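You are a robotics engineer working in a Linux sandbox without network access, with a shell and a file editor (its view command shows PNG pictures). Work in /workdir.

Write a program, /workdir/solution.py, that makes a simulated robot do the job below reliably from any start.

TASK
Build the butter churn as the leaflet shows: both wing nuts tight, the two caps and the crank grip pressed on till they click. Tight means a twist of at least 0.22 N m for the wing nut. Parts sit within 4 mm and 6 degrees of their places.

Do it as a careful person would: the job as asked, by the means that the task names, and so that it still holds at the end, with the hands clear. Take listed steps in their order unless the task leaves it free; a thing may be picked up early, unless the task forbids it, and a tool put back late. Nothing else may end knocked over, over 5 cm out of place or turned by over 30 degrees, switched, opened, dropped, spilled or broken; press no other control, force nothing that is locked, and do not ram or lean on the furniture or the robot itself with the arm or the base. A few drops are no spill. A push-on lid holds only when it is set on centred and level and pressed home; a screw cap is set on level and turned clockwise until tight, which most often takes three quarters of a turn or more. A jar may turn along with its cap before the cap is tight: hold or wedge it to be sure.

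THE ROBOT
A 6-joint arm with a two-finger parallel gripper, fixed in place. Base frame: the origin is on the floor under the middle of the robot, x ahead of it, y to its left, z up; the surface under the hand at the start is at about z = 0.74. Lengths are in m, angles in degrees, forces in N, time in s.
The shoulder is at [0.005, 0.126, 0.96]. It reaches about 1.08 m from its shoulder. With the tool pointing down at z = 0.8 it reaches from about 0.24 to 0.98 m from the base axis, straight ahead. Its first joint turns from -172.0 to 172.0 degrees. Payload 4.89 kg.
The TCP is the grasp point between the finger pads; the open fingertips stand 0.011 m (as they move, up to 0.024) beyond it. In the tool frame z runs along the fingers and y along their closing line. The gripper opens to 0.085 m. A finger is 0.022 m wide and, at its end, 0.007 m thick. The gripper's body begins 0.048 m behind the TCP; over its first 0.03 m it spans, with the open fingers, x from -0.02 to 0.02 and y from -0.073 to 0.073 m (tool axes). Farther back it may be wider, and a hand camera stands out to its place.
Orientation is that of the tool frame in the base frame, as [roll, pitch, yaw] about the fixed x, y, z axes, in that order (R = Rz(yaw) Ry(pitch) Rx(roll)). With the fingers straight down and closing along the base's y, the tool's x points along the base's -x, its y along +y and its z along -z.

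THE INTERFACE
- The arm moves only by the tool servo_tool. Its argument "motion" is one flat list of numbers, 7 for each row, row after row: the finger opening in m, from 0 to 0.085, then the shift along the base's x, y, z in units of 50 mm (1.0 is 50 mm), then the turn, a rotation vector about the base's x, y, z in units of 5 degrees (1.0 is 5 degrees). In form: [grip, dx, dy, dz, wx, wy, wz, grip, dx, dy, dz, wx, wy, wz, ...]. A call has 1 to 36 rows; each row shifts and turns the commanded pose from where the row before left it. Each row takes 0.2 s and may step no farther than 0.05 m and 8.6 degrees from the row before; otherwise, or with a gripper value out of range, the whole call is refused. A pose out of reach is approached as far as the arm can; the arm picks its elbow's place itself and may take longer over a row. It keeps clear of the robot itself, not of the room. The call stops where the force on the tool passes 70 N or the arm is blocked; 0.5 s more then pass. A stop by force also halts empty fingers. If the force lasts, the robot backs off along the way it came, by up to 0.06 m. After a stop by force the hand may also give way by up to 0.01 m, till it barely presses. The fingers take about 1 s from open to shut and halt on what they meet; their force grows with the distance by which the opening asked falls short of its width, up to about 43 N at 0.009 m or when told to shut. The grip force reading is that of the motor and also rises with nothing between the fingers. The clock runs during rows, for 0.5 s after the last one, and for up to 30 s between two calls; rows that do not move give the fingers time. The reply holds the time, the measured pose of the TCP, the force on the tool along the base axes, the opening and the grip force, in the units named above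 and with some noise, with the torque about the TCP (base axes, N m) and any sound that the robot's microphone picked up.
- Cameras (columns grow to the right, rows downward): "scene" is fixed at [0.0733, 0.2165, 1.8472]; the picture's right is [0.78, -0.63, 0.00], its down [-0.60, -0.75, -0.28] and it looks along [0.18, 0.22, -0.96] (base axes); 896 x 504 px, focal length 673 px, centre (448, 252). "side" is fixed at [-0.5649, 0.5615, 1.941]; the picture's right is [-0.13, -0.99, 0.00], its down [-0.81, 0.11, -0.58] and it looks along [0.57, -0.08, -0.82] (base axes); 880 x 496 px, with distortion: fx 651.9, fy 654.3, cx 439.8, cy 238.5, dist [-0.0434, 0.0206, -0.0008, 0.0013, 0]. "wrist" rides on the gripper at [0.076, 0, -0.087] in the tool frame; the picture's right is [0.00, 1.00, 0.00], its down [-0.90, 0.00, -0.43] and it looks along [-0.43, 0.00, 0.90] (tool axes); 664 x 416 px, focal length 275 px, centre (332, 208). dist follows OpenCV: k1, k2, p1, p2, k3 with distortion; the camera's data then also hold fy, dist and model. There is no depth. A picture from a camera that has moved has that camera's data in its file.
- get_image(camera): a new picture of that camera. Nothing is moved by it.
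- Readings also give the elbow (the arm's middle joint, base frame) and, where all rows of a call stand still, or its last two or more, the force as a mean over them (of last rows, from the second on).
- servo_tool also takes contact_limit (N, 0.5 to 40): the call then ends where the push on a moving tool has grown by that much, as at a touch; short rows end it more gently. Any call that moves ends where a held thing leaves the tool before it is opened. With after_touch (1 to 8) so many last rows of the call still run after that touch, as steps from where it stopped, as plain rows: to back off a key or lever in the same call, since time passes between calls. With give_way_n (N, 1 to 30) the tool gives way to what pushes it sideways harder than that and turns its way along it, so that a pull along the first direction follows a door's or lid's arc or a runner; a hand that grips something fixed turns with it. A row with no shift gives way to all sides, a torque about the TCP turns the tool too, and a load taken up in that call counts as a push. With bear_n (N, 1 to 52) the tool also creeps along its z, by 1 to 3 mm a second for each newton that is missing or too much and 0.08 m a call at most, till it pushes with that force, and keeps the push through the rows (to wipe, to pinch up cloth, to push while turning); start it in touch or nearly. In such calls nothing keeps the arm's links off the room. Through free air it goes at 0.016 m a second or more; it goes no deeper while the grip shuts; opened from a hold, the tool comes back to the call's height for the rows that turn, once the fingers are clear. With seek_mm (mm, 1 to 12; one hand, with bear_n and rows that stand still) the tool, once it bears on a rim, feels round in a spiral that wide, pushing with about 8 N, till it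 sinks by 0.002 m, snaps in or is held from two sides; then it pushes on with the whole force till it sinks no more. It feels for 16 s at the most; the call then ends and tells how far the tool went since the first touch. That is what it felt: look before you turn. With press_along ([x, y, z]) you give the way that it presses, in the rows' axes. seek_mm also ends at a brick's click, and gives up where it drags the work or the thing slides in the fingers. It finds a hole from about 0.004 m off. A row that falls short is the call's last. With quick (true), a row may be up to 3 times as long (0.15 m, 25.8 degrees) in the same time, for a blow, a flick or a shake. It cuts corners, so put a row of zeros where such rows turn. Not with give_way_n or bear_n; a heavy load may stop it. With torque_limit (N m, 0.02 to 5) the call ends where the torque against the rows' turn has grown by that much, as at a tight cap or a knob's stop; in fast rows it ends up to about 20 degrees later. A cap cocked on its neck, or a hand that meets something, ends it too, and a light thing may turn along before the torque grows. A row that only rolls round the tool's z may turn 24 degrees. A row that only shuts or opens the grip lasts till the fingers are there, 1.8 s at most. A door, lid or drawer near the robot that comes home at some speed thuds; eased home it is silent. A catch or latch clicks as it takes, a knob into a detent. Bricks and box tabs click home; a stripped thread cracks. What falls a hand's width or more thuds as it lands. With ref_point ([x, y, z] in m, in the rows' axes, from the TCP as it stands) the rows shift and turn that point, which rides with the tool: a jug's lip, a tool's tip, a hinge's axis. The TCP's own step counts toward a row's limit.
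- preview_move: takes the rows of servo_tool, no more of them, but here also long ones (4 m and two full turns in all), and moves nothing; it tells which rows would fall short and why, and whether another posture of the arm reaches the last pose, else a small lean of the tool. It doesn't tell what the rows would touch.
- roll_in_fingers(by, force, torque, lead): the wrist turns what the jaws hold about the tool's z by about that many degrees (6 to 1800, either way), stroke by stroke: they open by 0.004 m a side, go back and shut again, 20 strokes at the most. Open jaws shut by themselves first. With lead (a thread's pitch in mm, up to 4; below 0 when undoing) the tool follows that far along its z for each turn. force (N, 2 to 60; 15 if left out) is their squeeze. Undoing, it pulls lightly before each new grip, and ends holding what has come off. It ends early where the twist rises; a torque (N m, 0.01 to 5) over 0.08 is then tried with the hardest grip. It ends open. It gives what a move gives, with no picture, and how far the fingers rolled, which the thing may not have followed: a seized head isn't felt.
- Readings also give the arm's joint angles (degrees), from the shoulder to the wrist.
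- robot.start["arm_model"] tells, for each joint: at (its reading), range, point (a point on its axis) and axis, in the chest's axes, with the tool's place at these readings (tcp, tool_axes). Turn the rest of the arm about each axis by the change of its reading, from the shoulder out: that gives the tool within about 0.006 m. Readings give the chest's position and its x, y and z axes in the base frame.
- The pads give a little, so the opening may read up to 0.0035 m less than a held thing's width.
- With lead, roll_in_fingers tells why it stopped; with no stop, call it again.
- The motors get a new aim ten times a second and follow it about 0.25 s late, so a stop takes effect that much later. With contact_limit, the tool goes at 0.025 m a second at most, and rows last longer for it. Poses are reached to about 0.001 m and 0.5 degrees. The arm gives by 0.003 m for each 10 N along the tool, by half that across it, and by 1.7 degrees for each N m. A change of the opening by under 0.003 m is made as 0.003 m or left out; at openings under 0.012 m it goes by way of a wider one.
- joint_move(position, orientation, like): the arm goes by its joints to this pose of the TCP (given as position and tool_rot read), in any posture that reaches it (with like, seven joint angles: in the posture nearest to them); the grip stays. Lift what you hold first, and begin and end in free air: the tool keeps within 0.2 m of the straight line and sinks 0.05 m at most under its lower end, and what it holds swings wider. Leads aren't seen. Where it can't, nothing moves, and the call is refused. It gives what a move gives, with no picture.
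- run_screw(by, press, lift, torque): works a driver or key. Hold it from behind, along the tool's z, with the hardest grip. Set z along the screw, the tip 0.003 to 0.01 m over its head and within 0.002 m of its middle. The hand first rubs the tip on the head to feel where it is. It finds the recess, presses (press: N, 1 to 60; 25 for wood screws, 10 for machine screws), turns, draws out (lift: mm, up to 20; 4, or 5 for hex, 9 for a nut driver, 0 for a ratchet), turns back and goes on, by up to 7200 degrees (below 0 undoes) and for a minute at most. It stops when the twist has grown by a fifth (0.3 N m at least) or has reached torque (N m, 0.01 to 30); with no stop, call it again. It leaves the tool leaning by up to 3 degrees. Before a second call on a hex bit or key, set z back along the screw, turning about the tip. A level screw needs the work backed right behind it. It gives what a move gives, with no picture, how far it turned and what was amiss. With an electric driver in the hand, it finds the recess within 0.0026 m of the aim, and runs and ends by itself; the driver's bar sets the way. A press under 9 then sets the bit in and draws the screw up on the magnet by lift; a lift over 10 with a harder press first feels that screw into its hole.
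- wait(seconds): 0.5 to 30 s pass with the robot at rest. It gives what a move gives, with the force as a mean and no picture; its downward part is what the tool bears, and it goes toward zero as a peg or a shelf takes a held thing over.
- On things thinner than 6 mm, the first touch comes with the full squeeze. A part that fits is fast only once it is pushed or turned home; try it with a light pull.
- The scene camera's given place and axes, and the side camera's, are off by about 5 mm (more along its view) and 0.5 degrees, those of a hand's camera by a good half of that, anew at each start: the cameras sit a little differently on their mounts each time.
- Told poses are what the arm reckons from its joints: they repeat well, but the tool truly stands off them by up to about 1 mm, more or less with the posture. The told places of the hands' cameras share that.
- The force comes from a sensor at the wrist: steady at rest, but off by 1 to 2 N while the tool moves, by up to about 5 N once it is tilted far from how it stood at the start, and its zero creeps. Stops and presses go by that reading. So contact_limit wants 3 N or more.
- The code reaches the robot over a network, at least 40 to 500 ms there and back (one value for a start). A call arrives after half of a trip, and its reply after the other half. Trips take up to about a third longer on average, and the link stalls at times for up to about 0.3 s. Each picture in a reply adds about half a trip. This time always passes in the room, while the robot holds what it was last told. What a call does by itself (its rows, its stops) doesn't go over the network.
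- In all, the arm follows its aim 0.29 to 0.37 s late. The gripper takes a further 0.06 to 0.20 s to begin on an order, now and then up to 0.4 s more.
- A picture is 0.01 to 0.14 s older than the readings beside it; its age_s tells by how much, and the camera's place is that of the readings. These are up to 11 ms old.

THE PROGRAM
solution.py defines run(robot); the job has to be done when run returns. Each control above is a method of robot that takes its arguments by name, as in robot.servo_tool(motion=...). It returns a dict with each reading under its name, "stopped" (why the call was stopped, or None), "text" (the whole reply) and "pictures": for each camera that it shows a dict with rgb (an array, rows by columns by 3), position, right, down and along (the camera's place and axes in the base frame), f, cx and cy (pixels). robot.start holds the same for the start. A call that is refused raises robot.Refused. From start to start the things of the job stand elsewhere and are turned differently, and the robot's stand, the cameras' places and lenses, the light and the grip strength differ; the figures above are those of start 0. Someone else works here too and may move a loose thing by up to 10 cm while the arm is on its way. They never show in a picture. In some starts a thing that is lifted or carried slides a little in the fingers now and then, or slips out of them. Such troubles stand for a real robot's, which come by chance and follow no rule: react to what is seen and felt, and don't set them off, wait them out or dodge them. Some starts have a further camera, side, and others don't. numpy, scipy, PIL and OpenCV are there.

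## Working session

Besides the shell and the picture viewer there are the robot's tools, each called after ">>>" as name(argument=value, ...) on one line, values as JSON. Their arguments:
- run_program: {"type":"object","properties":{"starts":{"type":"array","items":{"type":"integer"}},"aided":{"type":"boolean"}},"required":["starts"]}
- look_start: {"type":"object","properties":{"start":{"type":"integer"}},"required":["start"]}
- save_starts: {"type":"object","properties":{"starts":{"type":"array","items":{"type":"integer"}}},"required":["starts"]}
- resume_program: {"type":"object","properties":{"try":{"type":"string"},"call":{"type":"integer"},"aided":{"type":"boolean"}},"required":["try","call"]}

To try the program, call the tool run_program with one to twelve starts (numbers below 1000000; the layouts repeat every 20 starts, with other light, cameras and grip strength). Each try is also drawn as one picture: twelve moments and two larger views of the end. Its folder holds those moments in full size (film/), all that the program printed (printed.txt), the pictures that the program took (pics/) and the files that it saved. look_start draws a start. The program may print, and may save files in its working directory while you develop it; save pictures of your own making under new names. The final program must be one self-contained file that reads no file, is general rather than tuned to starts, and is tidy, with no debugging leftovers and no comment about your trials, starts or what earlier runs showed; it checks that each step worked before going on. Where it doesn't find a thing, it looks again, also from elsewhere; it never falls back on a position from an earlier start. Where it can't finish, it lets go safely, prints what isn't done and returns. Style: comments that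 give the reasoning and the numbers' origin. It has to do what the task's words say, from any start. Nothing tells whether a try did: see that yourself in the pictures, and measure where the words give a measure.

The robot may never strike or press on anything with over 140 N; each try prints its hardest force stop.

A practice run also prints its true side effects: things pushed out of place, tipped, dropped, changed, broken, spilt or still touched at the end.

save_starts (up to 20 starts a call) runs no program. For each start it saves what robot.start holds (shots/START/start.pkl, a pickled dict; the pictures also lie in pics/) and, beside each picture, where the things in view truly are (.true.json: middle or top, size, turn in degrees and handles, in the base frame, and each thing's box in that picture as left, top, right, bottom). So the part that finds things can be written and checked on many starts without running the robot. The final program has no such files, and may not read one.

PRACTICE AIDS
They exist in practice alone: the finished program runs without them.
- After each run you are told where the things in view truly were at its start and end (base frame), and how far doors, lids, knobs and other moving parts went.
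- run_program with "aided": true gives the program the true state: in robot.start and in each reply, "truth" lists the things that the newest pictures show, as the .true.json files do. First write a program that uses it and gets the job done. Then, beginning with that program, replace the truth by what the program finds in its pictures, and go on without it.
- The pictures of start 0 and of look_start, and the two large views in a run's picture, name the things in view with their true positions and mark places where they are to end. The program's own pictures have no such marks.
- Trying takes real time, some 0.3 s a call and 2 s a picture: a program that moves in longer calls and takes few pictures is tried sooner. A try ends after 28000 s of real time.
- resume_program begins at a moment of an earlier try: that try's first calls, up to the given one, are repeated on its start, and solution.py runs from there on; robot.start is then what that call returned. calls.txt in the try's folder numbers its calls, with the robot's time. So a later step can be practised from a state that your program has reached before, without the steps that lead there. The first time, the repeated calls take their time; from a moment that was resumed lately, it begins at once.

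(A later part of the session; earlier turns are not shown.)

```bash
cd /workdir; cat src/6_job.py
```

```text
# --------------------------------------------------------------------------------------------- job

def at_headings(headings):
    return [at(yaw=heading) for heading in headings]


def by_wall(radius, lean=0):
    """Holds with one finger inside a ring's wall and one outside. A hand that leans back reaches farther."""
    return [hold @ frame((0, -radius, 0), (0, -lean, 0)) for hold in at_headings(range(0, 360, 15))]


ANY_WAY = at_headings(range(0, 360, 15))
ON_FLATS = at_headings(np.arange(22.5, 360, 45))   # hubs feel eight-sided, and turn if taken off their flats


class Step:
    """One part's way from the tray to its seat.

    seat:    the part it ends on, and where its origin then is in that part's frame
    peg:     likewise for what its underside meets first on the way down
    width:   what the pads close on
    tips:    the fingertips' height above the part's underside
    holds:   the poses in which the hand may take it, in the part's frame and but for their height
    heading: the hand's best heading at the seat, in the stand's frame (90 is away from the robot)
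    play:    how well it has to be lined up with its peg
    rest:    how far above its seat it stops until it is pressed or screwed home
    """

    def __init__(self, shape, seat, peg, width, tips, holds=ANY_WAY, heading=90, play=0.35, rest=0.0):
        self.shape, self.seat, self.peg, self.width, self.tips = shape, seat, peg, width, tips
        self.holds, self.heading, self.play, self.rest = holds, heading, play, rest


SHAFT_TIP = (SHAFT, (0, 0, 173))
AXLE_TIP = (BRIDGE, (0, AXLE_Y, 50))
RING_TOP = (STAND, (0, 0, 36))
# The leaflet's order. Headings 5 and 35 take the hand past the posts; 160 leaves the wrist room to turn a nut.
STEPS = [
    Step(SEAT, (STAND, (0, 0, 24)), RING_TOP, 15, 1.5, by_wall(42.9), heading=5, play=0.8),
    Step(POT, (STAND, (0, 0, 29)), RING_TOP, 4, 75, by_wall(56.5) + by_wall(56.5, 20), heading=35, play=0.6),
    Step(SHAFT, (POT, (0, 0, 3.5)), (POT, (0, 0, 17.3)), 8, 128, at_headings((45, 135, 225, 315)), heading=45),
    Step(DASHER, (POT, (0, 0, 25)), SHAFT_TIP, 23, 13, ON_FLATS),
    Step(SPACER, (POT, (0, 0, 45)), SHAFT_TIP, 22, 10),
    Step(DASHER, (POT, (0, 0, 65)), SHAFT_TIP, 23, 13, ON_FLATS),
    Step(LID, (POT, (0, 0, 99)), SHAFT_TIP, 28.5, 12),
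    Step(BRIDGE, (STAND, (0, 0, 156)), (STAND, (0, 0, 206)), 32, 2,   # the shaft is the first it meets
         [at(x, yaw=heading) for x in (-30, 30) for heading in (0, 180)]),
    Step(WASHER, (BRIDGE, (0, AXLE_Y, 12)), AXLE_TIP, 26, -4),
    Step(BUSH, (BRIDGE, (0, 0, 4)), SHAFT_TIP, 23, 7.5, rest=7),
    *(Step(NUT, (STAND, (x, 0, 168)), (STAND, (x, 0, 179.5)), 17, 3, at_headings((-22.5, 157.5)), heading=160, rest=7.2)
      for x in (POST_X, -POST_X)),
    Step(GEAR, (BRIDGE, (0, 0, 16)), SHAFT_TIP, 19, 13.5, ON_FLATS),
    Step(WHEEL, (BRIDGE, (0, AXLE_Y, 16)), AXLE_TIP, 26, 13.5, ON_FLATS),
    Step(AXLE_CAP, (BRIDGE, (0, AXLE_Y, 40)), AXLE_TIP, 22, 3, rest=1.8),
    Step(SHAFT_CAP, (SHAFT, (0, 0, 163.5)), SHAFT_TIP, 17, 3, rest=1.3),
    Step(GRIP, (WHEEL, (0, CRANK_Y, 12)), (WHEEL, (0, CRANK_Y, 34.3)), 19, 17, rest=1.8),
]
CLICKING = (AXLE_CAP, SHAFT_CAP, GRIP)
TIGHT = 0.38       # N m: the 0.22 asked for, plus the thread's own drag (0.03) and the reading's scatter (0.13)
STROKE_END = 110   # the last joint's angle at which a stroke on a nut ends, 60 short of its stop
PAST_WINGS = 46    # the opening at which the fingers turn freely round a nut's wings (span 33)
RISING_FORCES = (10, 17, 24, 31, 38, 45, 52, 52)   # push fits take 5 to 45 N; the robot presses with 52 at most
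SEEN = 0.35        # share of a part's edges; it gets 0.45 to 0.9 where it is, and under 0.3 where it isn't


def hand_points(opening):
    """Points all over the hand, its camera behind and the box on its front, in the hand frame."""
    blocks = [*hand_blocks(opening), *np.array([[(-105, -20, 60), (-20, 20, 70)], [(-40, -40, 80), (40, 40, 85)],
                                                [(30, -22, 76), (58, 22, 80)]])]
    return np.vstack([np.stack(np.meshgrid(*(np.linspace(a, b, int((b - a) / 7) + 2) for a, b in zip(low, high))),
                               -1).reshape(-1, 3) for low, high in blocks])


def clutter(hand, width, thing, view):
    """The share of the ground under the shutting fingers where the view shows a stick, a rim or another part."""
    top = TABLE + 12   # of the sticks
    if hand[2, 3] - finger_length(width) > top + 0.5:
        return 0.0
    ground = apply(hand, [(x, side * (width / 2 + y), top - hand[2, 3])
                          for x in range(-14, 15, 2) for y in range(1, 18, 2) for side in (-1, 1)])
    into, pixels = inv(thing.pose), view.project(ground)
    bare = ~thing.shape.hides(apply(into, ground), apply(into, view.eye), 2.5)
    around = sample(view.image, pixels[:, None] + 2.5 * towards(np.arange(0, 360, 60)).T)
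    # Grain and soft shadows make a contrast of under 0.15.
    contrast = norm(np.ptp(around, axis=1), axis=1) / (norm(around.mean(1), axis=1) + 20)
    wood = likeness(sample(view.image, pixels), WOOD) > 0.6
    return np.mean(view.shows(pixels) * (bare * np.clip((contrast - 0.15) / 0.2, 0, 1) + wood)) / 2


class Job(Bench):
    """Takes the parts one by one and builds them in."""

    def __init__(self, robot):
        super().__init__(robot)
        self.taken_from = None       # where the part in the fingers stood
        self.grasp = None            # where the hand was as it took that part
        self.placed = None           # the present step's part, once it is let go on its seat
        self.tried_headings = []     # at which the fingers failed to get hold of the present part

    # ---- where things belong

    def built(self, shape):
        return next(thing for thing in self.things if thing.shape is shape and thing.built)

    def spot_on(self, where):
        """The level pose, turned like the stand, at a point given in a built part's frame."""
        shape, point = where
        return at(*apply(self.built(shape).pose, point), yaw_of(self.built(STAND).pose))

    def seat(self, step):
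        """The part's pose on its seat. The wheel is turned so that a gap meets the gear's tooth."""
        seat = self.spot_on(step.seat)
        if step.shape is WHEEL:
            off = wrap(yaw_of(self.built(GEAR).pose) - yaw_of(seat), PITCH[GEAR])
            return seat @ at(yaw=-off * PITCH[WHEEL] / PITCH[GEAR])
        return seat

    def seated_hand(self, step, in_hand):
        """The hand's pose with the part on its seat, in the turn that suits the hand best."""
        seat = self.seat(step)
        period = 5 if step.shape is NUT else step.shape.period or 5
        hands = [seat @ at(yaw=turn) @ inv(in_hand) for turn in np.arange(0, 360, period)]
        return min(hands, key=lambda hand: abs(wrap(yaw_of(hand) - yaw_of(seat) - step.heading)))

    # ---- looking

    def overlook(self, point, heading, radius=0.0, aside=0.0):
        """A picture from as straight above `point` as shows all within `radius` of it."""
        distance = max(130.0, 2 * radius)
        # The picture's edge is 11 degrees behind the vertical.
        back = max(radius + 8 - 0.19 * distance, 0)
        hand = at(*point, heading) @ at(-MOUNT[0, 3] - back, aside, distance - MOUNT[2, 3])
        hand[2, 3] = max(hand[2, 3], self.safe_height(hand, at(*point)))
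        self.travel(within_reach(hand))
        return self.arm.look()

    def measure(self, thing, views, spread, starts=(), **options):
        """Fits a thing anew, and keeps the result if the views do show it. Returns whether they do."""
        pose, share = best_fit(thing.shape, [thing.pose, *starts], views, spread, self.others(thing), **options)
        if share > SEEN:
            thing.pose = pose
        return share > SEEN

    def holding(self, step):
        return self.held is not None and abs(self.arm.width - step.width) < 3.5

    def check_hold(self, step, view):
        """Measures the part in the fingers. Returns how far it has slid since it was last measured."""
        if not self.holding(step):
            raise Trouble("it is not in the fingers")
        shape, pads = step.shape, view.hand @ at(z=-18)
        # The pads fix its place across the closing line; along them it can slide and swing.
        pose, share = best_fit(shape, [view.hand @ self.in_hand], [view], (0.5, 0.3, 0.5, 0.7, 0.7, 2), pivot=pads)
        slides = [(0, drop, 0) for drop in np.arange(0, max(shape.height - step.tips, 10), 4.5)]
        slid = [at(z=-drop) @ pads @ frame((x, 0, 0), (0, swing, 0)) @ at(z=18) @ self.in_hand
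                for x, drop, swing in slides + [(3, 2, 0), (-3, 2, 0), (0, 0, 8), (0, 0, -8)]]
        other, other_share = best_fit(shape, with_turns(shape, slid), [view], (2, 0.5, 2, 1.5, 4, 3), pivot=pads,
                                      reaches=(8, 5, 3, 2, 2))
        if other_share > share + 0.12:   # the looser fit gains up to 0.1 by its freedom alone
            pose, share = other, other_share
        if share < SEEN:
            return 0.0
        before, self.in_hand = self.in_hand, inv(view.hand) @ pose
        return norm((self.in_hand - before)[:3, 3])

    def find_stand_again(self):
        """Looks for the stand from above, with the large parts that are built on it and have gone with it."""
        stand, things = self.built(STAND), self.things
        large = [thing for thing in things if thing.built and thing.shape.radius > 45]
        churn = Shape("stand", max(thing.shape.period for thing in large),
                      *(slab.moved(inv(stand.pose) @ thing.pose) for thing in large for slab in thing.shape.slabs))
        self.things = [thing for thing in things if not thing.built]
        try:
            found = self.search(churn, stand.pose[:3, 3])[0].pose
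        finally:
            self.things = things
        turn = wrap(yaw_of(found) - yaw_of(stand.pose), churn.period)
        shift = at(*found[:2, 3], stand.pose[2, 3], yaw_of(stand.pose) + turn) @ inv(stand.pose)
        for thing in things:
            if thing.built:
                thing.pose = shift @ thing.pose

    # ---- picking up

    def room(self, hand, opening, things):
        """How far the hand stays from these things."""
        points = apply(hand, hand_points(opening))
        return min(thing.shape.clearance(apply(inv(thing.pose), points)).min() for thing in things)

    def choose_hold(self, step, thing, view=None):
        """The hand's pose in the part's frame: clear of the neighbours, camera towards the robot if it can be."""
        options = []
        for hold in step.holds:
            hold = at(z=step.tips + finger_length(step.width)) @ hold
            hand, seated = thing.pose @ hold, self.seated_hand(step, inv(hold))
            above = at(z=step.shape.height - step.tips + 6) @ hand
            if max(abs(wrist_roll(hand)), abs(wrist_roll(seated))) > 160 or norm(within_reach(above) - above) > 0.1:
                continue
            room = self.room(hand, step.width + 16, self.others(thing))
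            own = self.room(hand, step.width + 16, [thing])
            tried = sum(abs(wrap(yaw_of(hand) - heading, 180)) < 30 for heading in self.tried_headings)
            cluttered = clutter(hand, step.width, thing, view) if view else 0
            # In degrees of heading: a mm too close to a neighbour weighs 30, a mm of reach 0.5, 1 % of clutter 50,
            # a degree of lean 20.
            cost = (abs(wrap(yaw_of(hand) - bearing(hand[:2, 3])))
                    + abs(wrap(yaw_of(seated) - yaw_of(self.built(STAND).pose) - step.heading))
                    + 30 * max(10 - room, 0) + 100 * max(1 - own, 0) + 0.5 * norm(hand[:2, 3])
                    + 5000 * cluttered + 20 * tilt_of(hold) + 200 * tried)
            options.append((cost, len(options), hold))
        if not options:
            raise Trouble("it lies out of reach")
        return min(options)[2]

    def find(self, step):
        """The next loose part for this step, and a picture from just above it."""
        shape, around = step.shape, self.built(STAND).pose[:3, 3]
        thing = next((thing for thing in self.things if thing.shape is shape and not thing.built), None)
        for _ in range(5):
            thing = thing or self.search(shape, around)[0]
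            before, lean = thing.pose, 0.5 * (shape is BRIDGE)
            heading = yaw_of(before @ self.choose_hold(step, thing))
            view = self.overlook(apply(before, [0, 0, shape.height]), heading, shape.radius)
            near = leans(before, view) if shape is SHAFT else scan(shape, view, before[2, 3], before[:2, 3], 15, 1)
            if not self.measure(thing, [view], (2, 2, 0.3, lean, lean, 3), with_turns(shape, [before, *near])):
                print(f"The {shape.name} is no longer where it was.")
                self.things.remove(thing)
                thing, around = None, before[:3, 3]
            elif norm((thing.pose - before)[:3, 3]) < 8:   # else the picture is a slanted one, and is taken anew
                if shape in PITCH:
                    thing.pose = true_turn(shape, thing.pose, view)
                return thing, view
        raise Trouble("it can't be made out from close by")

    def pick(self, step):
        arm, shape = self.arm, step.shape
        thing, top_view = self.find(step)
        hold = self.choose_hold(step, thing, top_view)
        above = at(z=shape.height - step.tips + 6)
        arm.opening = step.width + 16
        self.travel(thing.pose @ above @ hold)
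        view = arm.look()
        # Two views give its height too; it may have come off its stick.
        lean, others = 2 * (shape is BRIDGE), self.others(thing)
        spread = np.array((2, 2, 2 * (shape is not SHAFT), lean, lean, 3 * (shape.period != ROUND)))
        starts = [at(z=-fall) @ thing.pose for fall in ((0, 8) if shape in ON_STICKS else (0,))]
        pose, _ = best_fit(shape, starts, [top_view, view], spread, others, reaches=(4, 3, 2, 2))
        # The new picture has to show it on its own, for it may have been moved since the first.
        if fit(shape, pose, [view], spread / 4, others, reaches=(2, 2))[1] < SEEN - 0.05:
            raise Trouble("it has moved")
        thing.pose = pose
        arm.settle(pose @ above @ hold, (0, 0, -20), 0.6)
        spare = max(-step.tips, 0)   # fingertips that are to reach below the part may meet the ground first
        self.tried_headings.append(yaw_of(arm.pose))
        if arm.feel(pose @ hold, 6, 4 + spare) > 2 + spare:
            raise Trouble("the fingers met something on their way down")
        if arm.stopped:   # they grow longer as they shut
            arm.run([at(z=1.2) @ arm.aim])
        arm.set_opening(step.width - 10)   # 9 short of its width gives the full squeeze
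        self.held, self.in_hand, self.taken_from, self.grasp = thing, inv(arm.pose) @ pose, pose, arm.pose
        self.in_hand[1, 3] = inv(hold)[1, 3]   # the pads have centred it
        if not self.holding(step):
< truncated lines 262-279 >
...host.shape, (1, 1, 0.2, 0, 0, 0.3)))
        free = host.shape is SHAFT and not any(thing.shape is LID and thing.built for thing in self.things)
        for attempt in range(2):
            peg, heading = self.spot_on(step.peg)[:3, 3], yaw_of(self.seated_hand(step, self.in_hand))
            if step.shape is BRIDGE:   # it would hide the stand from straight above, and its arm hides one side
                views = [self.overlook(peg, heading, POST_X + 10, -70 * self.in_hand[1, 1])]
            else:                      # a slanted view shows a free shaft's lean
                views = [self.overlook(peg, heading, aside=aside) for aside in ((40, 0) if free else (0,))]
            self.check_hold(step, views[-1])
            if self.measure(host, views, spread, leans(host.pose, views[-1]) if free else ()) or attempt:
                break
            self.find_stand_again()
        for _ in range(3):
            self.travel(self.hover(step))
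            view = arm.look()
            if self.check_hold(step, view) < 1.5:
                break
        # Part and peg in one picture: what is wrong with the camera is now wrong with both alike.
        host.pose, _ = fit(host.shape, host.pose, [view], spread / 4, self.others(host), reaches=(3, 2, 2))
        arm.settle(self.hover(step), self.in_hand[:3, 3], step.play)

    def lower(self, step):
        """Feels the part down onto its seat, or as far as the hand can follow it."""
        arm = self.arm
        goal = at(z=step.rest) @ self.seated_hand(step, self.in_hand)
        if step.peg is SHAFT_TIP:   # the shaft's tip must stay 4 below the palm; the part slides down the rest
            goal[2, 3] = max(goal[2, 3], self.spot_on(SHAFT_TIP)[2, 3] - 44)
        # The fingertips must stay above the seat, and the outer one can't follow the rubber seat into the stand's ring.
        floor = self.spot_on(RING_TOP if step.shape is SEAT else step.seat)[2, 3]
        goal[2, 3] = max(goal[2, 3], floor + finger_length(step.width) + 0.7)
        if step.rest:               # it has to be felt to touch, so that it stands firmly
            goal[2, 3] -= 1.5
        # Straight down for the first 20 of the peg; only then over to the seat's own place and turn.
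        down, over = (goal - arm.aim)[2, 3], (goal - arm.aim)[:2, 3]
        if down > -33:
            ways = [at(z=down)]
        elif norm(over) < 2.5:
            ways = [at(z=-27)]
        else:   # a leaning shaft is stood upright by its round tip, before the square meets the hole
            ways = [at(z=-13), at(*over, -14), at(*over, -27)]
        # A part that catches stops 6 or more short. How far the shaft hangs below the fingers is the least sure.
        slack = 6 if step.shape is SHAFT else 4.5 if step.rest else 2.5
        for target in [way @ arm.aim for way in ways] + ([goal] if down <= -33 else []):
            for tries in range(-4 if step.shape in CLICKING else 0, 3):
                short = arm.feel(target, 5)
                if short < slack:
                    break
                if tries == 2 or not self.holding(step):
                    raise Trouble("it won't go onto its seat")
                if tries < 0:   # shaft and wheel turn at the lightest rub, so the part is first only set on anew
                    arm.settle(at(*0.5 * towards(90 * tries), short + 3) @ target, self.in_hand[:3, 3], step.play)
                else:
                    self.coax(step, sway=1 + tries)

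    def coax(self, step, sway):
        """Bears on a part that has caught with about 5 N (1.7 deep), and circles and twists it by `sway`."""
        middle = at(*apply(self.arm.aim, self.in_hand[:3, 3]))
        twist = 3.5 * sway * (step.shape in PITCH)
        ways = [at(*sway * towards(angle), -1.7, twist * np.sin(np.radians(2 * angle))) for angle in range(0, 360, 30)]
        ways += ways[::-1] + [at(z=-1.7)] * 2   # there and back, or the shaft is rolled round in its bush
        self.arm.run([middle @ way @ inv(middle) @ self.arm.aim for way in ways])

    def let_go(self, step):
        """Opens the hand; the part now counts as built in. A nut is first started on its thread (1.25 a turn)."""
        arm, seat = self.arm, self.seat(step)
        if step.shape is NUT:
            arm.run([at(z=-1) @ arm.aim] * 2)
            sink = (STROKE_END - wrist_roll(arm.aim)) / 360 * 1.25
            arm.roll(STROKE_END, 8, self.in_hand[:3, 3], sink, torque_limit=TIGHT)
        elif step.shape is GEAR:   # ever smaller swings leave shaft and dashers in the middle of their play
            middle = at(*apply(arm.aim, self.in_hand[:3, 3]))
            arm.move(*(middle @ at(yaw=turn) @ inv(middle) @ arm.aim for turn in (12, -10, 8, -6, 4, -2, 0)))
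        self.placed, self.held = self.held, None
        self.placed.pose, self.placed.built = at(*seat[:3, 3], yaw_of(arm.pose @ self.in_hand)), True
        arm.set_opening(PAST_WINGS if step.shape is NUT else step.width + 10)
        self.rise()

    def take_back(self, reason):
        """The part that was let go is not on its seat after all, and is to be picked up anew."""
        self.placed.built, self.placed = False, None
        raise Trouble(reason)

    def screw_home(self, step):
        """Turns the nut on, half a turn for each grip, until the twist has grown by TIGHT. That takes six turns."""
        arm, nut, seat = self.arm, self.placed, self.seat(step)

        def stroke_start(hand):   # the nut can be gripped alike after each half turn
            return STROKE_END - 180 + wrap(wrist_roll(hand) - STROKE_END, 180)

        # The hand keeps its height; the arm gives easily by the 0.6 that the nut sinks in a stroke.
        hand = at(*seat[:2, 3], seat[2, 3] + step.tips + finger_length(step.width), yaw_of(nut.pose) - 22.5)
        hand = hand @ at(yaw=wrist_roll(hand) - stroke_start(hand))
        self.travel(hand)
        arm.settle(hand, (0, 0, 0), step.play)
        stops = 0
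        for _ in range(20):
            arm.set_opening(step.width - 10)
            if abs(arm.width - step.width) > 3.5:
                break
            # A jolt may end a brisk stroke too; a tight nut also stops a short, slow one after it.
            end, pace = (wrist_roll(arm.aim) + 30, 2.5) if stops else (STROKE_END, 10)
            arm.roll(end, pace, torque_limit=TIGHT)
            nut.pose, arm.opening = at(*seat[:3, 3], yaw_of(arm.pose) + 22.5), PAST_WINGS
            stops = stops + 1 if "torque grew" in arm.text else 0
            if stops == 2:
                arm.set_opening(PAST_WINGS)
                self.rise()
                return
            arm.roll(stroke_start(arm.aim), 21)
        arm.set_opening(PAST_WINGS)
        nut.pose = at(z=step.rest) @ nut.pose
        self.take_back("it has not taken its thread")

    def press(self, step, forces, clicks=np.inf):
        """Presses on a part with one force after the other, until `clicks` clicks have been heard in all.

        It takes the fingertips, for in the grip the part would slide at about 20 N. On the bush they stand
        astride the shaft's flats; on the crank grip they close towards the axle, so as not to drag the wheel round.
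        Returns how far above its seat the part is then felt to be.
        """
        arm = self.arm
        arm.opening, heading = {BUSH: (12.5, 45), GRIP: (0, 180)}.get(step.shape, (0, 90))
        home = self.spot_on(step.seat) @ at(z=step.shape.height + finger_length(arm.opening), yaw=heading)
        arm.run([arm.aim])
        self.travel(at(z=step.rest + 6) @ home)
        arm.feel(at(z=step.rest - 2.5) @ home, 4)
        for force in forces:
            if arm.clicks >= clicks or (arm.pose - home)[2, 3] < -4:
                break
            arm.run([arm.aim] * 5, bear_n=force)
        proud = (arm.pose - home)[2, 3]
        arm.run([arm.aim] * 4, bear_n=1)
        # As the load leaves the fingers the robot may stop, taking it for a lost part; a plain run shrugs that off.
        arm.run([at(z=height) @ arm.aim for height in (6, 12, 12)])
        self.rise()
        return proud

    def press_home(self, step):
        """The bush, which is silent, gets the full push; the others no more than it takes to make them click."""
        due = [other for other in STEPS[:STEPS.index(step) + 1] if other.shape in CLICKING]
        proud = self.press(step, RISING_FORCES, len(due)) if due else self.press(step, (30, 50, 50))
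        if abs(proud) > 3:
            self.placed.pose = at(z=max(proud, 0)) @ self.placed.pose
            self.take_back("it was not felt to go home")
        for earlier in due[:-1]:   # one of them may have popped off again
            if self.arm.clicks < len(due):
                self.press(earlier, RISING_FORCES, len(due))

    def confirm(self, step):
        """Checks in two pictures that the part is on its seat, within the 4 mm and 6 degrees allowed."""
        shape, thing, views = step.shape, self.placed, [self.arm.look()]
        views.append(self.overlook(apply(thing.pose, [0, 0, shape.height]), yaw_of(self.arm.aim), shape.radius))
        seat = at(*self.seat(step)[:3, 3], yaw_of(thing.pose))
        # The dark gap round the rubber seat makes it look larger, and so higher, than it is.
        spread = (1, 1, 0.1, 0.3, 0.3, 0) if shape is SEAT else (1, 1, 0.5, 0.7, 0.7, 3)
        heights = (0,) if shape is SEAT else (0, 8, 16)
        starts = leans(seat, views[1]) if shape is SHAFT else [at(z=height) @ seat for height in heights]
        pose, share = best_fit(shape, starts, views, spread, self.others(thing))
        if share < SEEN:
            pose, share = best_fit(shape, starts, views[1:], spread, self.others(thing))
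        if share < SEEN:
            if not step.rest:   # one that was felt to go home is fast, and must not be pulled at
                self.take_back("it is not seen on its seat")
            return
        turned = shape is WHEEL and abs(wrap(yaw_of(true_turn(shape, pose, views[1])) - yaw_of(self.seat(step)))) > 5
        # The shaft may lean by 6 degrees in its socket, until the lid centres it.
        if turned or norm((pose - seat)[:3, 3]) > 3.5 or tilt_of(pose) > (8 if shape is SHAFT else 5):
            thing.pose = pose
            if step.rest:
                raise Trouble("it is not home yet")
            self.take_back("it sits off its place")
        thing.pose = pose if shape is SHAFT else at(*pose[:2, 3], seat[2, 3], yaw_of(pose))

    def attempt(self, step):
        """Takes the part on from where the last attempt left it."""
        if not self.held and not self.placed:
            self.pick(step)
        if self.held:
            self.line_up(step)
            self.lower(step)
            self.let_go(step)
        if step.shape is NUT:
            self.screw_home(step)
        elif step.rest:
            self.press_home(step)
        if step.shape not in CLICKING:
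            self.confirm(step)

    def put_back(self):
        """Sets the part in the fingers down where it was taken from."""
        arm, above = self.arm, at(z=30) @ self.grasp
        self.travel(above)
        arm.settle(above, (0, 0, 0), 0.6)
        arm.feel(self.grasp, 5)
        self.held.pose, self.held = self.taken_from, None
        arm.set_opening(arm.width + 12)
        self.rise()

    def recover(self, step):
        """After a trouble: lets the hand go free, and forgets a hold that it no longer has."""
        arm = self.arm
        arm.run([arm.aim] * 2)
        if self.held and not self.holding(step):
            self.held.pose, self.held = self.taken_from, None
        if not self.held:
            arm.set_opening(PAST_WINGS if step.shape is NUT else step.width + 16)
        arm.aim = arm.pose
        self.rise()

    def carry_out(self, step):
        self.placed, self.tried_headings = None, []
        for failures in range(6):
            try:
                if self.held and failures == 3:   # the hold itself may be at fault
                    self.put_back()
                return self.attempt(step)
            except Trouble as trouble:
                print(f"The {step.shape.name}: {trouble}.")
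                self.recover(step)
        raise Trouble(f"the {step.shape.name} could not be built in")

    def set_crank(self):
        """Sees that wheel and gear still stand as the leaflet shows them, and if not turns them back by the grip."""
        arm, step, gear, wheel = self.arm, STEPS[-1], self.built(GEAR), self.built(WHEEL)
        crank = Shape("crank", 360, *WHEEL.slabs[:2], *(slab.moved(at(*step.seat[1])) for slab in GRIP.slabs))
        others = [thing for thing in self.things if thing.shape not in (WHEEL, GRIP)]
        home, spread = at(*wheel.pose[:3, 3], yaw_of(self.built(STAND).pose)), (0.7, 0.7, 0.3, 0, 0, 3)
        for tries_left in range(3, -1, -1):
            view = self.overlook(apply(home, [0, 0, WHEEL.height]), yaw_of(home) + 90, WHEEL.radius)
            starts = [home @ at(yaw=turn) for turn in range(-20, 21, 4)]
            wheel.pose, share = best_fit(crank, starts, [view], spread, others)
            if share < SEEN:
                raise Trouble("the crank can't be made out")
            self.built(GRIP).pose = wheel.pose @ at(*step.seat[1])
            self.measure(gear, [view], spread, with_turns(GEAR, [gear.pose]))
            off = wrap(yaw_of(wheel.pose) - yaw_of(home))
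            if abs(off) < 4 and abs(wrap(yaw_of(gear.pose) - yaw_of(home), PITCH[GEAR])) < 4.5:
                return
            if not tries_left:
                raise Trouble("the crank won't stay in the leaflet's position")
            hand = self.built(GRIP).pose @ at(z=step.tips + finger_length(step.width), yaw=90)
            arm.opening = step.width + 16
            self.travel(hand)
            arm.set_opening(step.width - 4)
            # Rocking through the play centres the shaft, which lags the wheel by 7 degrees, and the gear (4.5).
            for turn in (7, -7, 4.5, 0):
                arm.move(wheel.pose @ at(yaw=turn - off) @ inv(wheel.pose) @ hand, pace=1)
            arm.set_opening(step.width + 10)
            self.rise()

    def withdraw(self):
        """Puts back what the hand still holds, and takes the hand clear."""
        if self.held:
            self.put_back()
        self.arm.lift(max(SURVEY_HEIGHT - self.arm.aim[2, 3], 0))


def run(robot):
    job, left = Job(robot), list(STEPS)
    try:
        job.take_stock()
        while left:
            job.carry_out(left[0])
            left.pop(0)
        job.set_crank()
        unheard = len(CLICKING) - job.arm.clicks
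        print(f"All parts are on, but {unheard} of the push fits did not click." if unheard > 0
              else "The churn is built.")
    except Trouble as trouble:
        print(f"Given up: {trouble}. Not built in: {', '.join(step.shape.name for step in left) or 'nothing'}.")
    try:
        job.withdraw()
    except Trouble as trouble:
        print(f"The hand could not be taken clear: {trouble}.")
```

```bash
cd /workdir; sed -n 258,282p src/6_job.py; cat dev/x4.py; cat dev/t13.py; cat dev/build.sh; ls runs | tail -5
```

```text
        arm.set_opening(step.width - 10)   # 9 short of its width gives the full squeeze
        self.held, self.in_hand, self.taken_from, self.grasp = thing, inv(arm.pose) @ pose, pose, arm.pose
        self.in_hand[1, 3] = inv(hold)[1, 3]   # the pads have centred it
        if not self.holding(step):
            raise Trouble("the fingers have missed it")
        self.tried_headings.pop()
        arm.lift(25, pace=10)
        self.check_hold(step, arm.look())

    # ---- building in

    def hover(self, step):
        """The hand's pose with the part 7 above its peg, and its square hole turned like the shaft."""
        peg = self.spot_on(step.peg)
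        off = wrap(yaw_of(self.built(SHAFT).pose) - yaw_of(peg), 90) if step.shape in (DASHER, GEAR) else 0
        return peg @ at(z=7, yaw=off) @ inv(self.spot_on(step.seat)) @ self.seated_hand(step, self.in_hand)

    def line_up(self, step):
        arm, host = self.arm, self.built(step.peg[0])
        # The shaft stands loose in its socket: its foot stays, but it leans and turns.
        spread = np.array({SHAFT: (0.3, 0.3, 0, 1.5, 1.5, 3),
                           WHEEL: (1, 1, 0.2, 0, 0, 1.3)}.get(host.shape, (1, 1, 0.2, 0, 0, 0.3)))
        free = host.shape is SHAFT and not any(thing.shape is LID and thing.built for thing in self.things)
        for attempt in range(2):
            peg, heading = self.spot_on(step.peg)[:3, 3], yaw_of(self.seated_hand(step, self.in_hand))
_id = identify
def identify(shape, pose, views, others):
    out = _id(shape, pose, views, others)
    if sys._getframe(1).f_code.co_name == 'spot' and 'fresh' in sys._getframe(1).f_locals:
        SC.append(f'{shape.name[-6:]} {sys._getframe(1).f_locals["best_score"]:.2f}>{out[1]:.2f}')
    return out
SC = []
def run(robot):
    global SURE
    job = Job(Proxy(robot, 0))
    def f():
        global SURE
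        SURE = 1; job.take_stock(); print(len(job.things), ', '.join(SC)); SC.clear(); SURE = .55
        for shape in (NUT, SPACER, SHAFT_CAP, AXLE_CAP):
            try: t = job.search(shape, apply(job.things[0].pose, (0, 100, 0)))[0]; print('FALSE', shape.name, apply(inv(job.things[0].pose), t.pose[:3, 3]))
            except Trouble as e: pass
        print(', '.join(SC))
    guarded(f)
from lib import *
from multiprocessing import Pool
SH={s.name:s for s in [STAND,*KIT]}
def busy(view,pixels):
    around = sample(view.image, pixels[:, None] + 2.5 * towards(np.arange(0, 360, 60)).T)
    contrast = norm(np.ptp(around, axis=1), axis=1) / (norm(around.mean(1), axis=1) + 20)
    return np.clip((contrast - 0.15) / 0.2, 0, 1)
def meas(shape,pose,views,known):
    middle=apply(pose,[0,0,shape.height/2])
    views=sorted((v for v in views if v.shows(v.project(middle))),key=lambda v:norm(v.eye[:2]-middle[:2]))[:4]
    pts=apply(level(pose),[(*xy,0) for g in range(8,50,6) for xy in circle(shape.radius+g)]); A=[]
    for v in views:
        px=v.project(pts); ok=v.shows(px)
        if ok.sum()>50: A.append(busy(v,px)[ok].mean())
    return np.mean(A),np.min(A),np.max(A)
def load(run):
    V,C,mount=pickle.load(open(run+'/views.pkl','rb')); return [View(a,b,mount,c) for a,b,c in V]
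def true(run):
    cv2.setNumThreads(1)
    S=pickle.load(open(run+'/state_0.pkl','rb')); vs=load(run)[:10]
    return [(n,*meas(SH[n],p,vs,())) for n,p,b in S['things']]
if __name__=='__main__':
    R=sum(Pool(2).map(true,sorted(glob.glob('/workdir/runs/03[036]_start*'))),[])
    for n in SH: a=np.array([r[1:] for r in R if r[0]==n]); print(f'{n:14s} mean',a.mean(0),'max',a.max(0))
    run='/workdir/runs/036_start319'; vs=load(run); S=pickle.load(open(run+'/state_11.pkl','rb'))
    known=[Thing(SH[n],p) for n,p,b in S['things']]; stand=known[0].pose; views=vs[98:120]
    for shape in dict.fromkeys(KIT):
        res=[]
        for v in views:
            for pose in scan(shape,v,TABLE+4,v.hand[:2,3],230,4):
                if any(t.covers(pose) for t in known): continue
                p,sc=identify(shape,pose,views,known)
                if sc>.36 and 736<p[2,3]<775: res.append((sc,apply(inv(stand),p[:3,3]).round(),np.array(meas(shape,p,views,known))))
        print(shape.name,len(res))
        for r in sorted(res,key=lambda r:-r[0])[:4]: print(f'    {r[0]:.2f}',r[1],r[2])
#!/bin/sh
# build.sh [x.py]: solution.py from src/, with the dev hooks and a driver appended when one is named
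cd /workdir; if [ -n "$1" ]; then cat src/[0-9]_*.py dev/debug.py "$1" > solution.py; else cat src/[0-9]_*.py > solution.py; fi; python3 -m py_compile solution.py
036_start325
036_start327
037_start313
037_start317
037_start319
```

```bash
cd /workdir; cat src/3_vision.py
```

```text
# ------------------------------------------------------------------------------------------ vision

TOOL = frame(turn=(0, 180, 0))   # the tool frame in the hand frame
OPEN = 85.0

# The wrist camera in the hand frame, by its drawing; its axes are the picture's right, down and along.
MOUNT = TOOL @ frame((76.33, 0, -86.66), (0, -25.43, 0)) @ at(yaw=90)

# Straight stretches of the fully open hand's outline as this camera sees it, in the tool frame (the
# -y finger; the other is its mirror image). Measured once from the gripper's pictures.
HAND_OUTLINE = np.array([
    [[-11.18, -42.82, 6.05], [-11.17, -42.76, -24.79]], [[11.15, -48.00, 7.07], [10.99, -42.67, 6.98]],
    [[6.78, -42.31, 9.77], [-4.19, -42.42, 10.03]], [[16.67, -30.80, -47.96], [16.68, -24.24, -55.63]],
    [[10.19, -14.32, -48.92], [10.18, -8.79, -48.92]], [[12.00, -72.96, -48.76], [11.93, -73.98, -41.30]],
    [[7.35, -65.65, -33.60], [7.30, -61.41, -31.96]], [[7.01, -56.03, -22.05], [7.04, -56.02, -12.91]],
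    [[10.17, -6.60, -49.27], [10.14, -1.29, -50.67]]])


def finger_length(opening):
    """How far the fingertips stand below the TCP: they swing on links as the hand shuts."""
    return float(np.interp(opening, [0, 20, 30, 45, 60, 85], [23.8, 23.9, 23.3, 21.7, 18.9, 11.0]))


def hand_blocks(opening):
    """The pads, the links behind them and the palm as boxes (low corner, high corner) in the hand frame."""
    tip, half = -finger_length(opening), opening / 2
    blocks = [((-20, -45, 48), (20, 45, 80))]
    for low, high in (((-11, half, tip), (11, half + 7.5, tip + 38)),
                      ((-11, half + 3, tip + 19), (11, half + 15, tip + 38)),
                      ((-14, half, tip + 38), (14, half + 31, 60))):
        blocks += [(low, high), ((low[0], -high[1], low[2]), (high[0], -low[1], high[2]))]
    return np.array(blocks, float)


def sample(image, pixels):
    """The image's values at any array of pixel positions."""
    flat = pixels.reshape(-1, pixels.shape[-2], 2).astype(np.float32)
    values = cv2.remap(image, flat, None, cv2.INTER_LINEAR, borderMode=cv2.BORDER_REPLICATE)
    return values.reshape(*pixels.shape[:-1], -1)


class View:
    """A wrist picture with the pose of the hand that took it."""

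    def __init__(self, picture, hand, mount, opening):
        self.image = cv2.GaussianBlur(picture["rgb"].astype(np.float32), (0, 0), 0.7)
        self.focal = picture["f"]
        self.centre = np.array([picture["cx"], picture["cy"]]) - 0.5
        self.hand, self.mount, self.opening = hand, mount, opening
        self.free = np.zeros(self.image.shape[:2], np.uint8)
        self.free[3:-3, 3:-3] = 1
        for low, high in hand_blocks(opening):
            self.cover(apply(hand, np.stack(np.meshgrid(*np.c_[low - 0.7, high + 0.7]), -1).reshape(-1, 3)))

    def cover(self, corners):
        """Marks what lies behind a body with these corners as not shown."""
        cv2.fillConvexPoly(self.free, cv2.convexHull(np.int32(self.project(corners))), 0)

    @property
    def camera(self):
        return self.hand @ self.mount

    @property
    def eye(self):
        return self.camera[:3, 3]

    def project(self, points):
        local = apply(inv(self.camera), points)
        return local[..., :2] / np.maximum(local[..., 2:], 1.0) * self.focal + self.centre

    def shows(self, pixels):
        """Which pixels lie in the picture and are not covered by the hand."""
        rows, columns = self.free.shape
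        pixels = np.rint(pixels).astype(int)
        return self.free[np.clip(pixels[..., 1], 0, rows - 1), np.clip(pixels[..., 0], 0, columns - 1)] > 0

    def normals(self, points, directions):
        """Pixels of edge points, and the unit normals of their edges in the picture."""
        pixels = self.project(points)
        along = self.project(points + 0.1 * directions) - pixels
        along /= norm(along, axis=1, keepdims=True) + 1e-9
        return pixels, np.c_[along[:, 1], -along[:, 0]]

    def find_edges(self, pixels, normals, reach):
        """Offset and strength of the strongest edge within about `reach` pixels along each normal."""
        steps = np.arange(-reach - 1, reach + 1.01, 0.5)
        line = pixels[:, None] + normals[:, None] * steps[:, None]
        beside = np.c_[-normals[:, 1], normals[:, 0]][:, None] * 0.7
        profile = sum(sample(self.image, line + k * beside) for k in (-1, 0, 1)) / 3
        slope = norm(profile[:, 2:] - profile[:, :-2], axis=2)
        before, here, after, steps = slope[:, :-2], slope[:, 1:-1], slope[:, 2:], steps[2:-2]
        peaks = here * (here >= before) * (here >= after)
        best = np.arange(len(pixels)), np.argmax(peaks * np.exp(-0.5 * (steps / (0.8 * reach)) ** 2), 1)
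        bend = np.minimum(before[best] - 2 * here[best] + after[best], -1e-6)
        return steps[best[1]] + np.clip(0.25 * (before[best] - after[best]) / bend, -0.5, 0.5), peaks[best]


def visible_edges(shape, pose, view, others):
    """The shape's edges (points, directions, weights; base frame) that the view shows past `others`."""
    points, directions, weights = shape.edges(apply(inv(pose), view.eye))
    points, directions = apply(pose, points), directions @ pose[:3, :3].T
    seen = view.shows(view.project(points))
    for other in others:
        if norm(other.pose[:2, 3] - pose[:2, 3]) < other.shape.radius + shape.radius + 150 and seen.any():
            into = inv(other.pose)
            seen[seen] = ~other.shape.hides(apply(into, points[seen]), apply(into, view.eye), 0.3)
    return points[seen], directions[seen], weights[seen]


def fit(shape, pose, views, spread, others=(), pivot=None, reaches=(5, 3, 2, 2)):
    """Moves `pose` until the shape's edges lie on those in the views.

    `spread` is how far it is thought to be off: along and about the axes of `pivot` (by default its own).
    Returns the pose and the share of the model's edges that the pictures confirm.
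    """
    pivot = pose if pivot is None else pivot
    local, step, share = inv(pivot) @ pose, np.zeros(6), 0.0
    prior = 1 / (np.array(spread, float) + 1e-4) ** 2

    def posed(step):
        return pivot @ frame(step[:3], step[3:]) @ local

    for reach in reaches:
        pose, rows = posed(step), []
        for view in views:
            points, directions, weights = visible_edges(shape, pose, view, others)
            if len(points):
                pixels, normals = view.normals(points, directions)
                offsets, strengths = view.find_edges(pixels, normals, reach)
                own = apply(inv(pose), points)
                slopes = [np.sum((view.project(apply(posed(step + 0.01 * axis), own)) - pixels) * normals, 1) / 0.01
                          for axis in np.eye(6)]
                rows.append(np.c_[np.transpose(slopes), offsets, strengths, weights])
        if not rows:
            return pose, 0.0
        rows = np.vstack(rows)
        slopes, (offsets, strengths, weights) = rows[:, :6], rows[:, 6:].T
        # Picture grain makes slopes of up to 3 grey levels a pixel; from 20 on an edge is as good as any.
        trust = weights * np.clip((strengths - 2) / 18, 0, 1)
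        change = np.zeros(6)
        for width in np.geomspace(reach, max(0.3, reach / 8), 5):
            # An edge is good to 0.25 pixel, but neighbours err alike: hence 0.7 pixel for each point.
            weighted = slopes.T * trust / (1 + ((offsets - slopes @ change) / width) ** 2) / 0.7 ** 2
            change = np.linalg.solve(weighted @ slopes + np.diag(prior), weighted @ offsets - prior * step)
        step = step + change
        confirmed = np.clip((strengths - 2) / 4, 0, 1) * np.exp(-0.5 * ((offsets - slopes @ change) / 0.6) ** 2)
        share = np.sum(weights * confirmed) / (np.sum(weights) + 5)
    return posed(step), share


def calibrate(views):
    """The camera's true mount, from where it sees the open hand; it sits some mm off its drawing."""
    # Most views show the light table behind the dark hand, so a high percentile gives a clean outline.
    grey = np.percentile([view.image.mean(2) for view in views], 70, axis=0).astype(np.float32)
    ends = apply(TOOL, np.vstack([HAND_OUTLINE, HAND_OUTLINE[:, ::-1] * [1, -1, 1]]))
    points = (ends[:, :1] + (ends[:, 1:] - ends[:, :1]) * np.linspace(0, 1, 10)[:, None]).reshape(-1, 3)
    directions = np.repeat(ends[:, 1] - ends[:, 0], 10, 0) / 10
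    probe = copy(views[0])
    probe.hand = np.eye(4)
    # Unknown are the mount's shift and turn, and how far blur shifts a dark-to-light edge, in pixels.
    prior = 1 / np.array([1.7, 1.7, 3.6, 0.2, 0.2, 0.2, 0.3]) ** 2

    def seen_with(step):
        probe.mount = MOUNT @ frame(step[:3], step[3:6])
        return probe.normals(points, directions)

    def rises(pixels, normals, span):
        half = normals * span / 2
        return np.maximum(sample(grey, pixels + half) - sample(grey, pixels - half), 0)[..., 0]

    def refine(step):
        for reach in (6, 4, 3, 2, 2):
            pixels, normals = seen_with(step)
            slopes = np.c_[np.transpose([np.sum((seen_with(step + 0.01 * axis)[0] - pixels) * normals, 1) / 0.01
                                         for axis in np.eye(7)[:6]]), np.ones(len(points))]
            steps = np.arange(-reach, reach + 0.01, 0.25)
            rise = rises(pixels[:, None] + normals[:, None] * steps[:, None], normals[:, None], 1)
            peak = steps[np.argmax(rise * np.exp(-0.5 * (steps / reach) ** 2), 1)]
            around = rise ** 2 * (abs(steps - peak[:, None]) <= 1.5)
            offsets = around @ steps / (around.sum(1) + 1e-9) - step[6]
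            trust = np.clip(rise.max(1) / 8, 0, 1) * np.all(abs(pixels - probe.centre) < probe.centre - 4, 1)
            change = np.zeros(7)
            for width in np.geomspace(reach, max(0.2, reach / 8), 6):
                weighted = slopes.T * trust / (1 + ((offsets - slopes @ change) / width) ** 2) / 0.25 ** 2
                change = np.linalg.solve(weighted @ slopes + np.diag(prior), weighted @ offsets - prior * step)
            step = step + change
        return trust @ np.exp(-0.5 * ((offsets - slopes @ change) / 0.3) ** 2), step

    # A mm is 4 pixels on the hand's near parts, more than a fit can bridge. So a grid of shifts comes first.
    ranges = [np.arange(-most, most + 0.1, 1.2) for most in (7.2, 7.2, 13.2, 0, 0, 0, 0)]
    shifts = np.stack(np.meshgrid(*ranges), -1).reshape(-1, 7)
    contrast = [np.minimum(rises(*seen_with(shift), 8), 25).sum() for shift in shifts]
    _, step = max((refine(shift) for shift in shifts[np.argsort(contrast)[-8:]]), key=lambda result: result[0])
    return MOUNT @ frame(step[:3], step[3:6])


def likeness(colours, colour):
    """0 to 1: how well colours match a given one. Lamps change brightness far more than they change hue."""
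    ratio = np.log((colours + 10) / (np.array(colour, np.float32) + 10))
    brightness = ratio.mean(-1, keepdims=True)
    return np.exp(-0.5 * ((brightness[..., 0] / 0.5) ** 2 + (norm(ratio - brightness, axis=-1) / 0.2) ** 2))


def colour_match(shape, pose, views):
    """How well the shape's top faces have their colours, in the view where they match best."""
    matches = []
    for view in views:
        eye, found = apply(inv(pose), view.eye), []
        for slab in (slab for slab in shape.slabs if slab.colour):
            inward = np.c_[-slab.tangents[:, 1], slab.tangents[:, 0]] * min(-0.8 * slab.distances.min(), 3)
            points = np.c_[slab.rim + inward, np.full(len(inward), slab.top)]
            pixels = view.project(apply(pose, points[~shape.hides(points, eye, -0.4)]))
            found += list(likeness(sample(view.image, pixels), slab.colour)[view.shows(pixels)]) if len(pixels) else []
        matches += [np.median(found)] if found else []
    return max(matches, default=0.0) if any(slab.colour for slab in shape.slabs) else 1.0


def grain(image):
    """The direction of an image's edges as (cos, sin) of twice its angle, fading where they are faint."""
    image = cv2.GaussianBlur(image, (0, 0), 0.6).reshape(*image.shape[:2], -1)
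    down, right = np.gradient(image, axis=(0, 1))
    scale = np.sum(right ** 2 + down ** 2, 2) + 5.0 ** 2
    return np.sum(right ** 2 - down ** 2, 2) / scale, np.sum(2 * right * down, 2) / scale


def scan(shape, view, base, centre, half, count):
    """The likeliest poses of the shape standing at height `base`, within `half` of `centre` in x and y.

    The picture is redrawn as seen from straight above, once for each slab's height, and matched against
    the slabs' outlines and colours at every place and turn.
    """
    pixel = (view.eye[2] - base) / view.focal
    cell = max(pixel, min(shape.radius / 14, 3.0))
    reach = int(shape.radius / cell) + 3
    line = np.arange(-int(half / cell) - reach, int(half / cell) + reach + 1) * cell
    grid = np.stack(np.meshgrid(centre[0] + line, centre[1] + line, [0.0]), -1)[:, :, 0]
    patch = np.stack(np.meshgrid(*[np.arange(-reach, reach + 1) * cell] * 2, [0.0]), -1)[:, :, 0]
    image = cv2.GaussianBlur(view.image, (0, 0), 0.4 * cell / pixel)
    layers = []
    for slab in shape.slabs:
        if base + slab.top < view.eye[2] - 40:
            pixels = view.project(grid + [0, 0, base + slab.top])
            colours, shown = sample(image, pixels), view.shows(pixels).astype(np.float32)
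            layers.append((slab, [part * shown for part in grain(colours)],
                           slab.colour and likeness(colours, slab.colour) * shown))

    def match(field, template):
        return cv2.filter2D(field, -1, np.float32(template), borderType=cv2.BORDER_CONSTANT)

    turns = max(1, int(np.ceil(np.radians(shape.period) * shape.radius / (3 * cell))))
    scores = []
    for yaw in np.arange(turns) * shape.period / turns:
        own = apply(at(yaw=-yaw), patch)
        edges, edge_total, tint, tint_total = 0, 0, 0, 0
        for slab, directions, tints in layers:
            inside = np.clip(0.5 - slab.distance(own) / cell, 0, 1)
            bare = np.all([other.distance(own) > -1 for other in shape.slabs if other.top > slab.top], 0)
            for field, template in zip(directions, grain(np.float32(20 * inside))):
                edges, edge_total = edges + match(field, template * bare), edge_total + np.sum((template * bare) ** 2)
            if slab.colour:
                tint, tint_total = tint + match(tints, inside * bare), tint_total + np.sum(inside * bare)
        scores.append(edges / edge_total * (tint / tint_total if tint_total else 1))
    best, poses = np.max(scores, 0), []
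    for _ in range(count):
        row, column = np.unravel_index(np.argmax(best), best.shape)
        turn = np.argmax([score[row, column] for score in scores])
        poses.append(at(*grid[row, column, :2], base, turn * shape.period / turns))
        best[norm(grid - grid[row, column], axis=2) < min(shape.radius, 25)] = -1
    return poses
```

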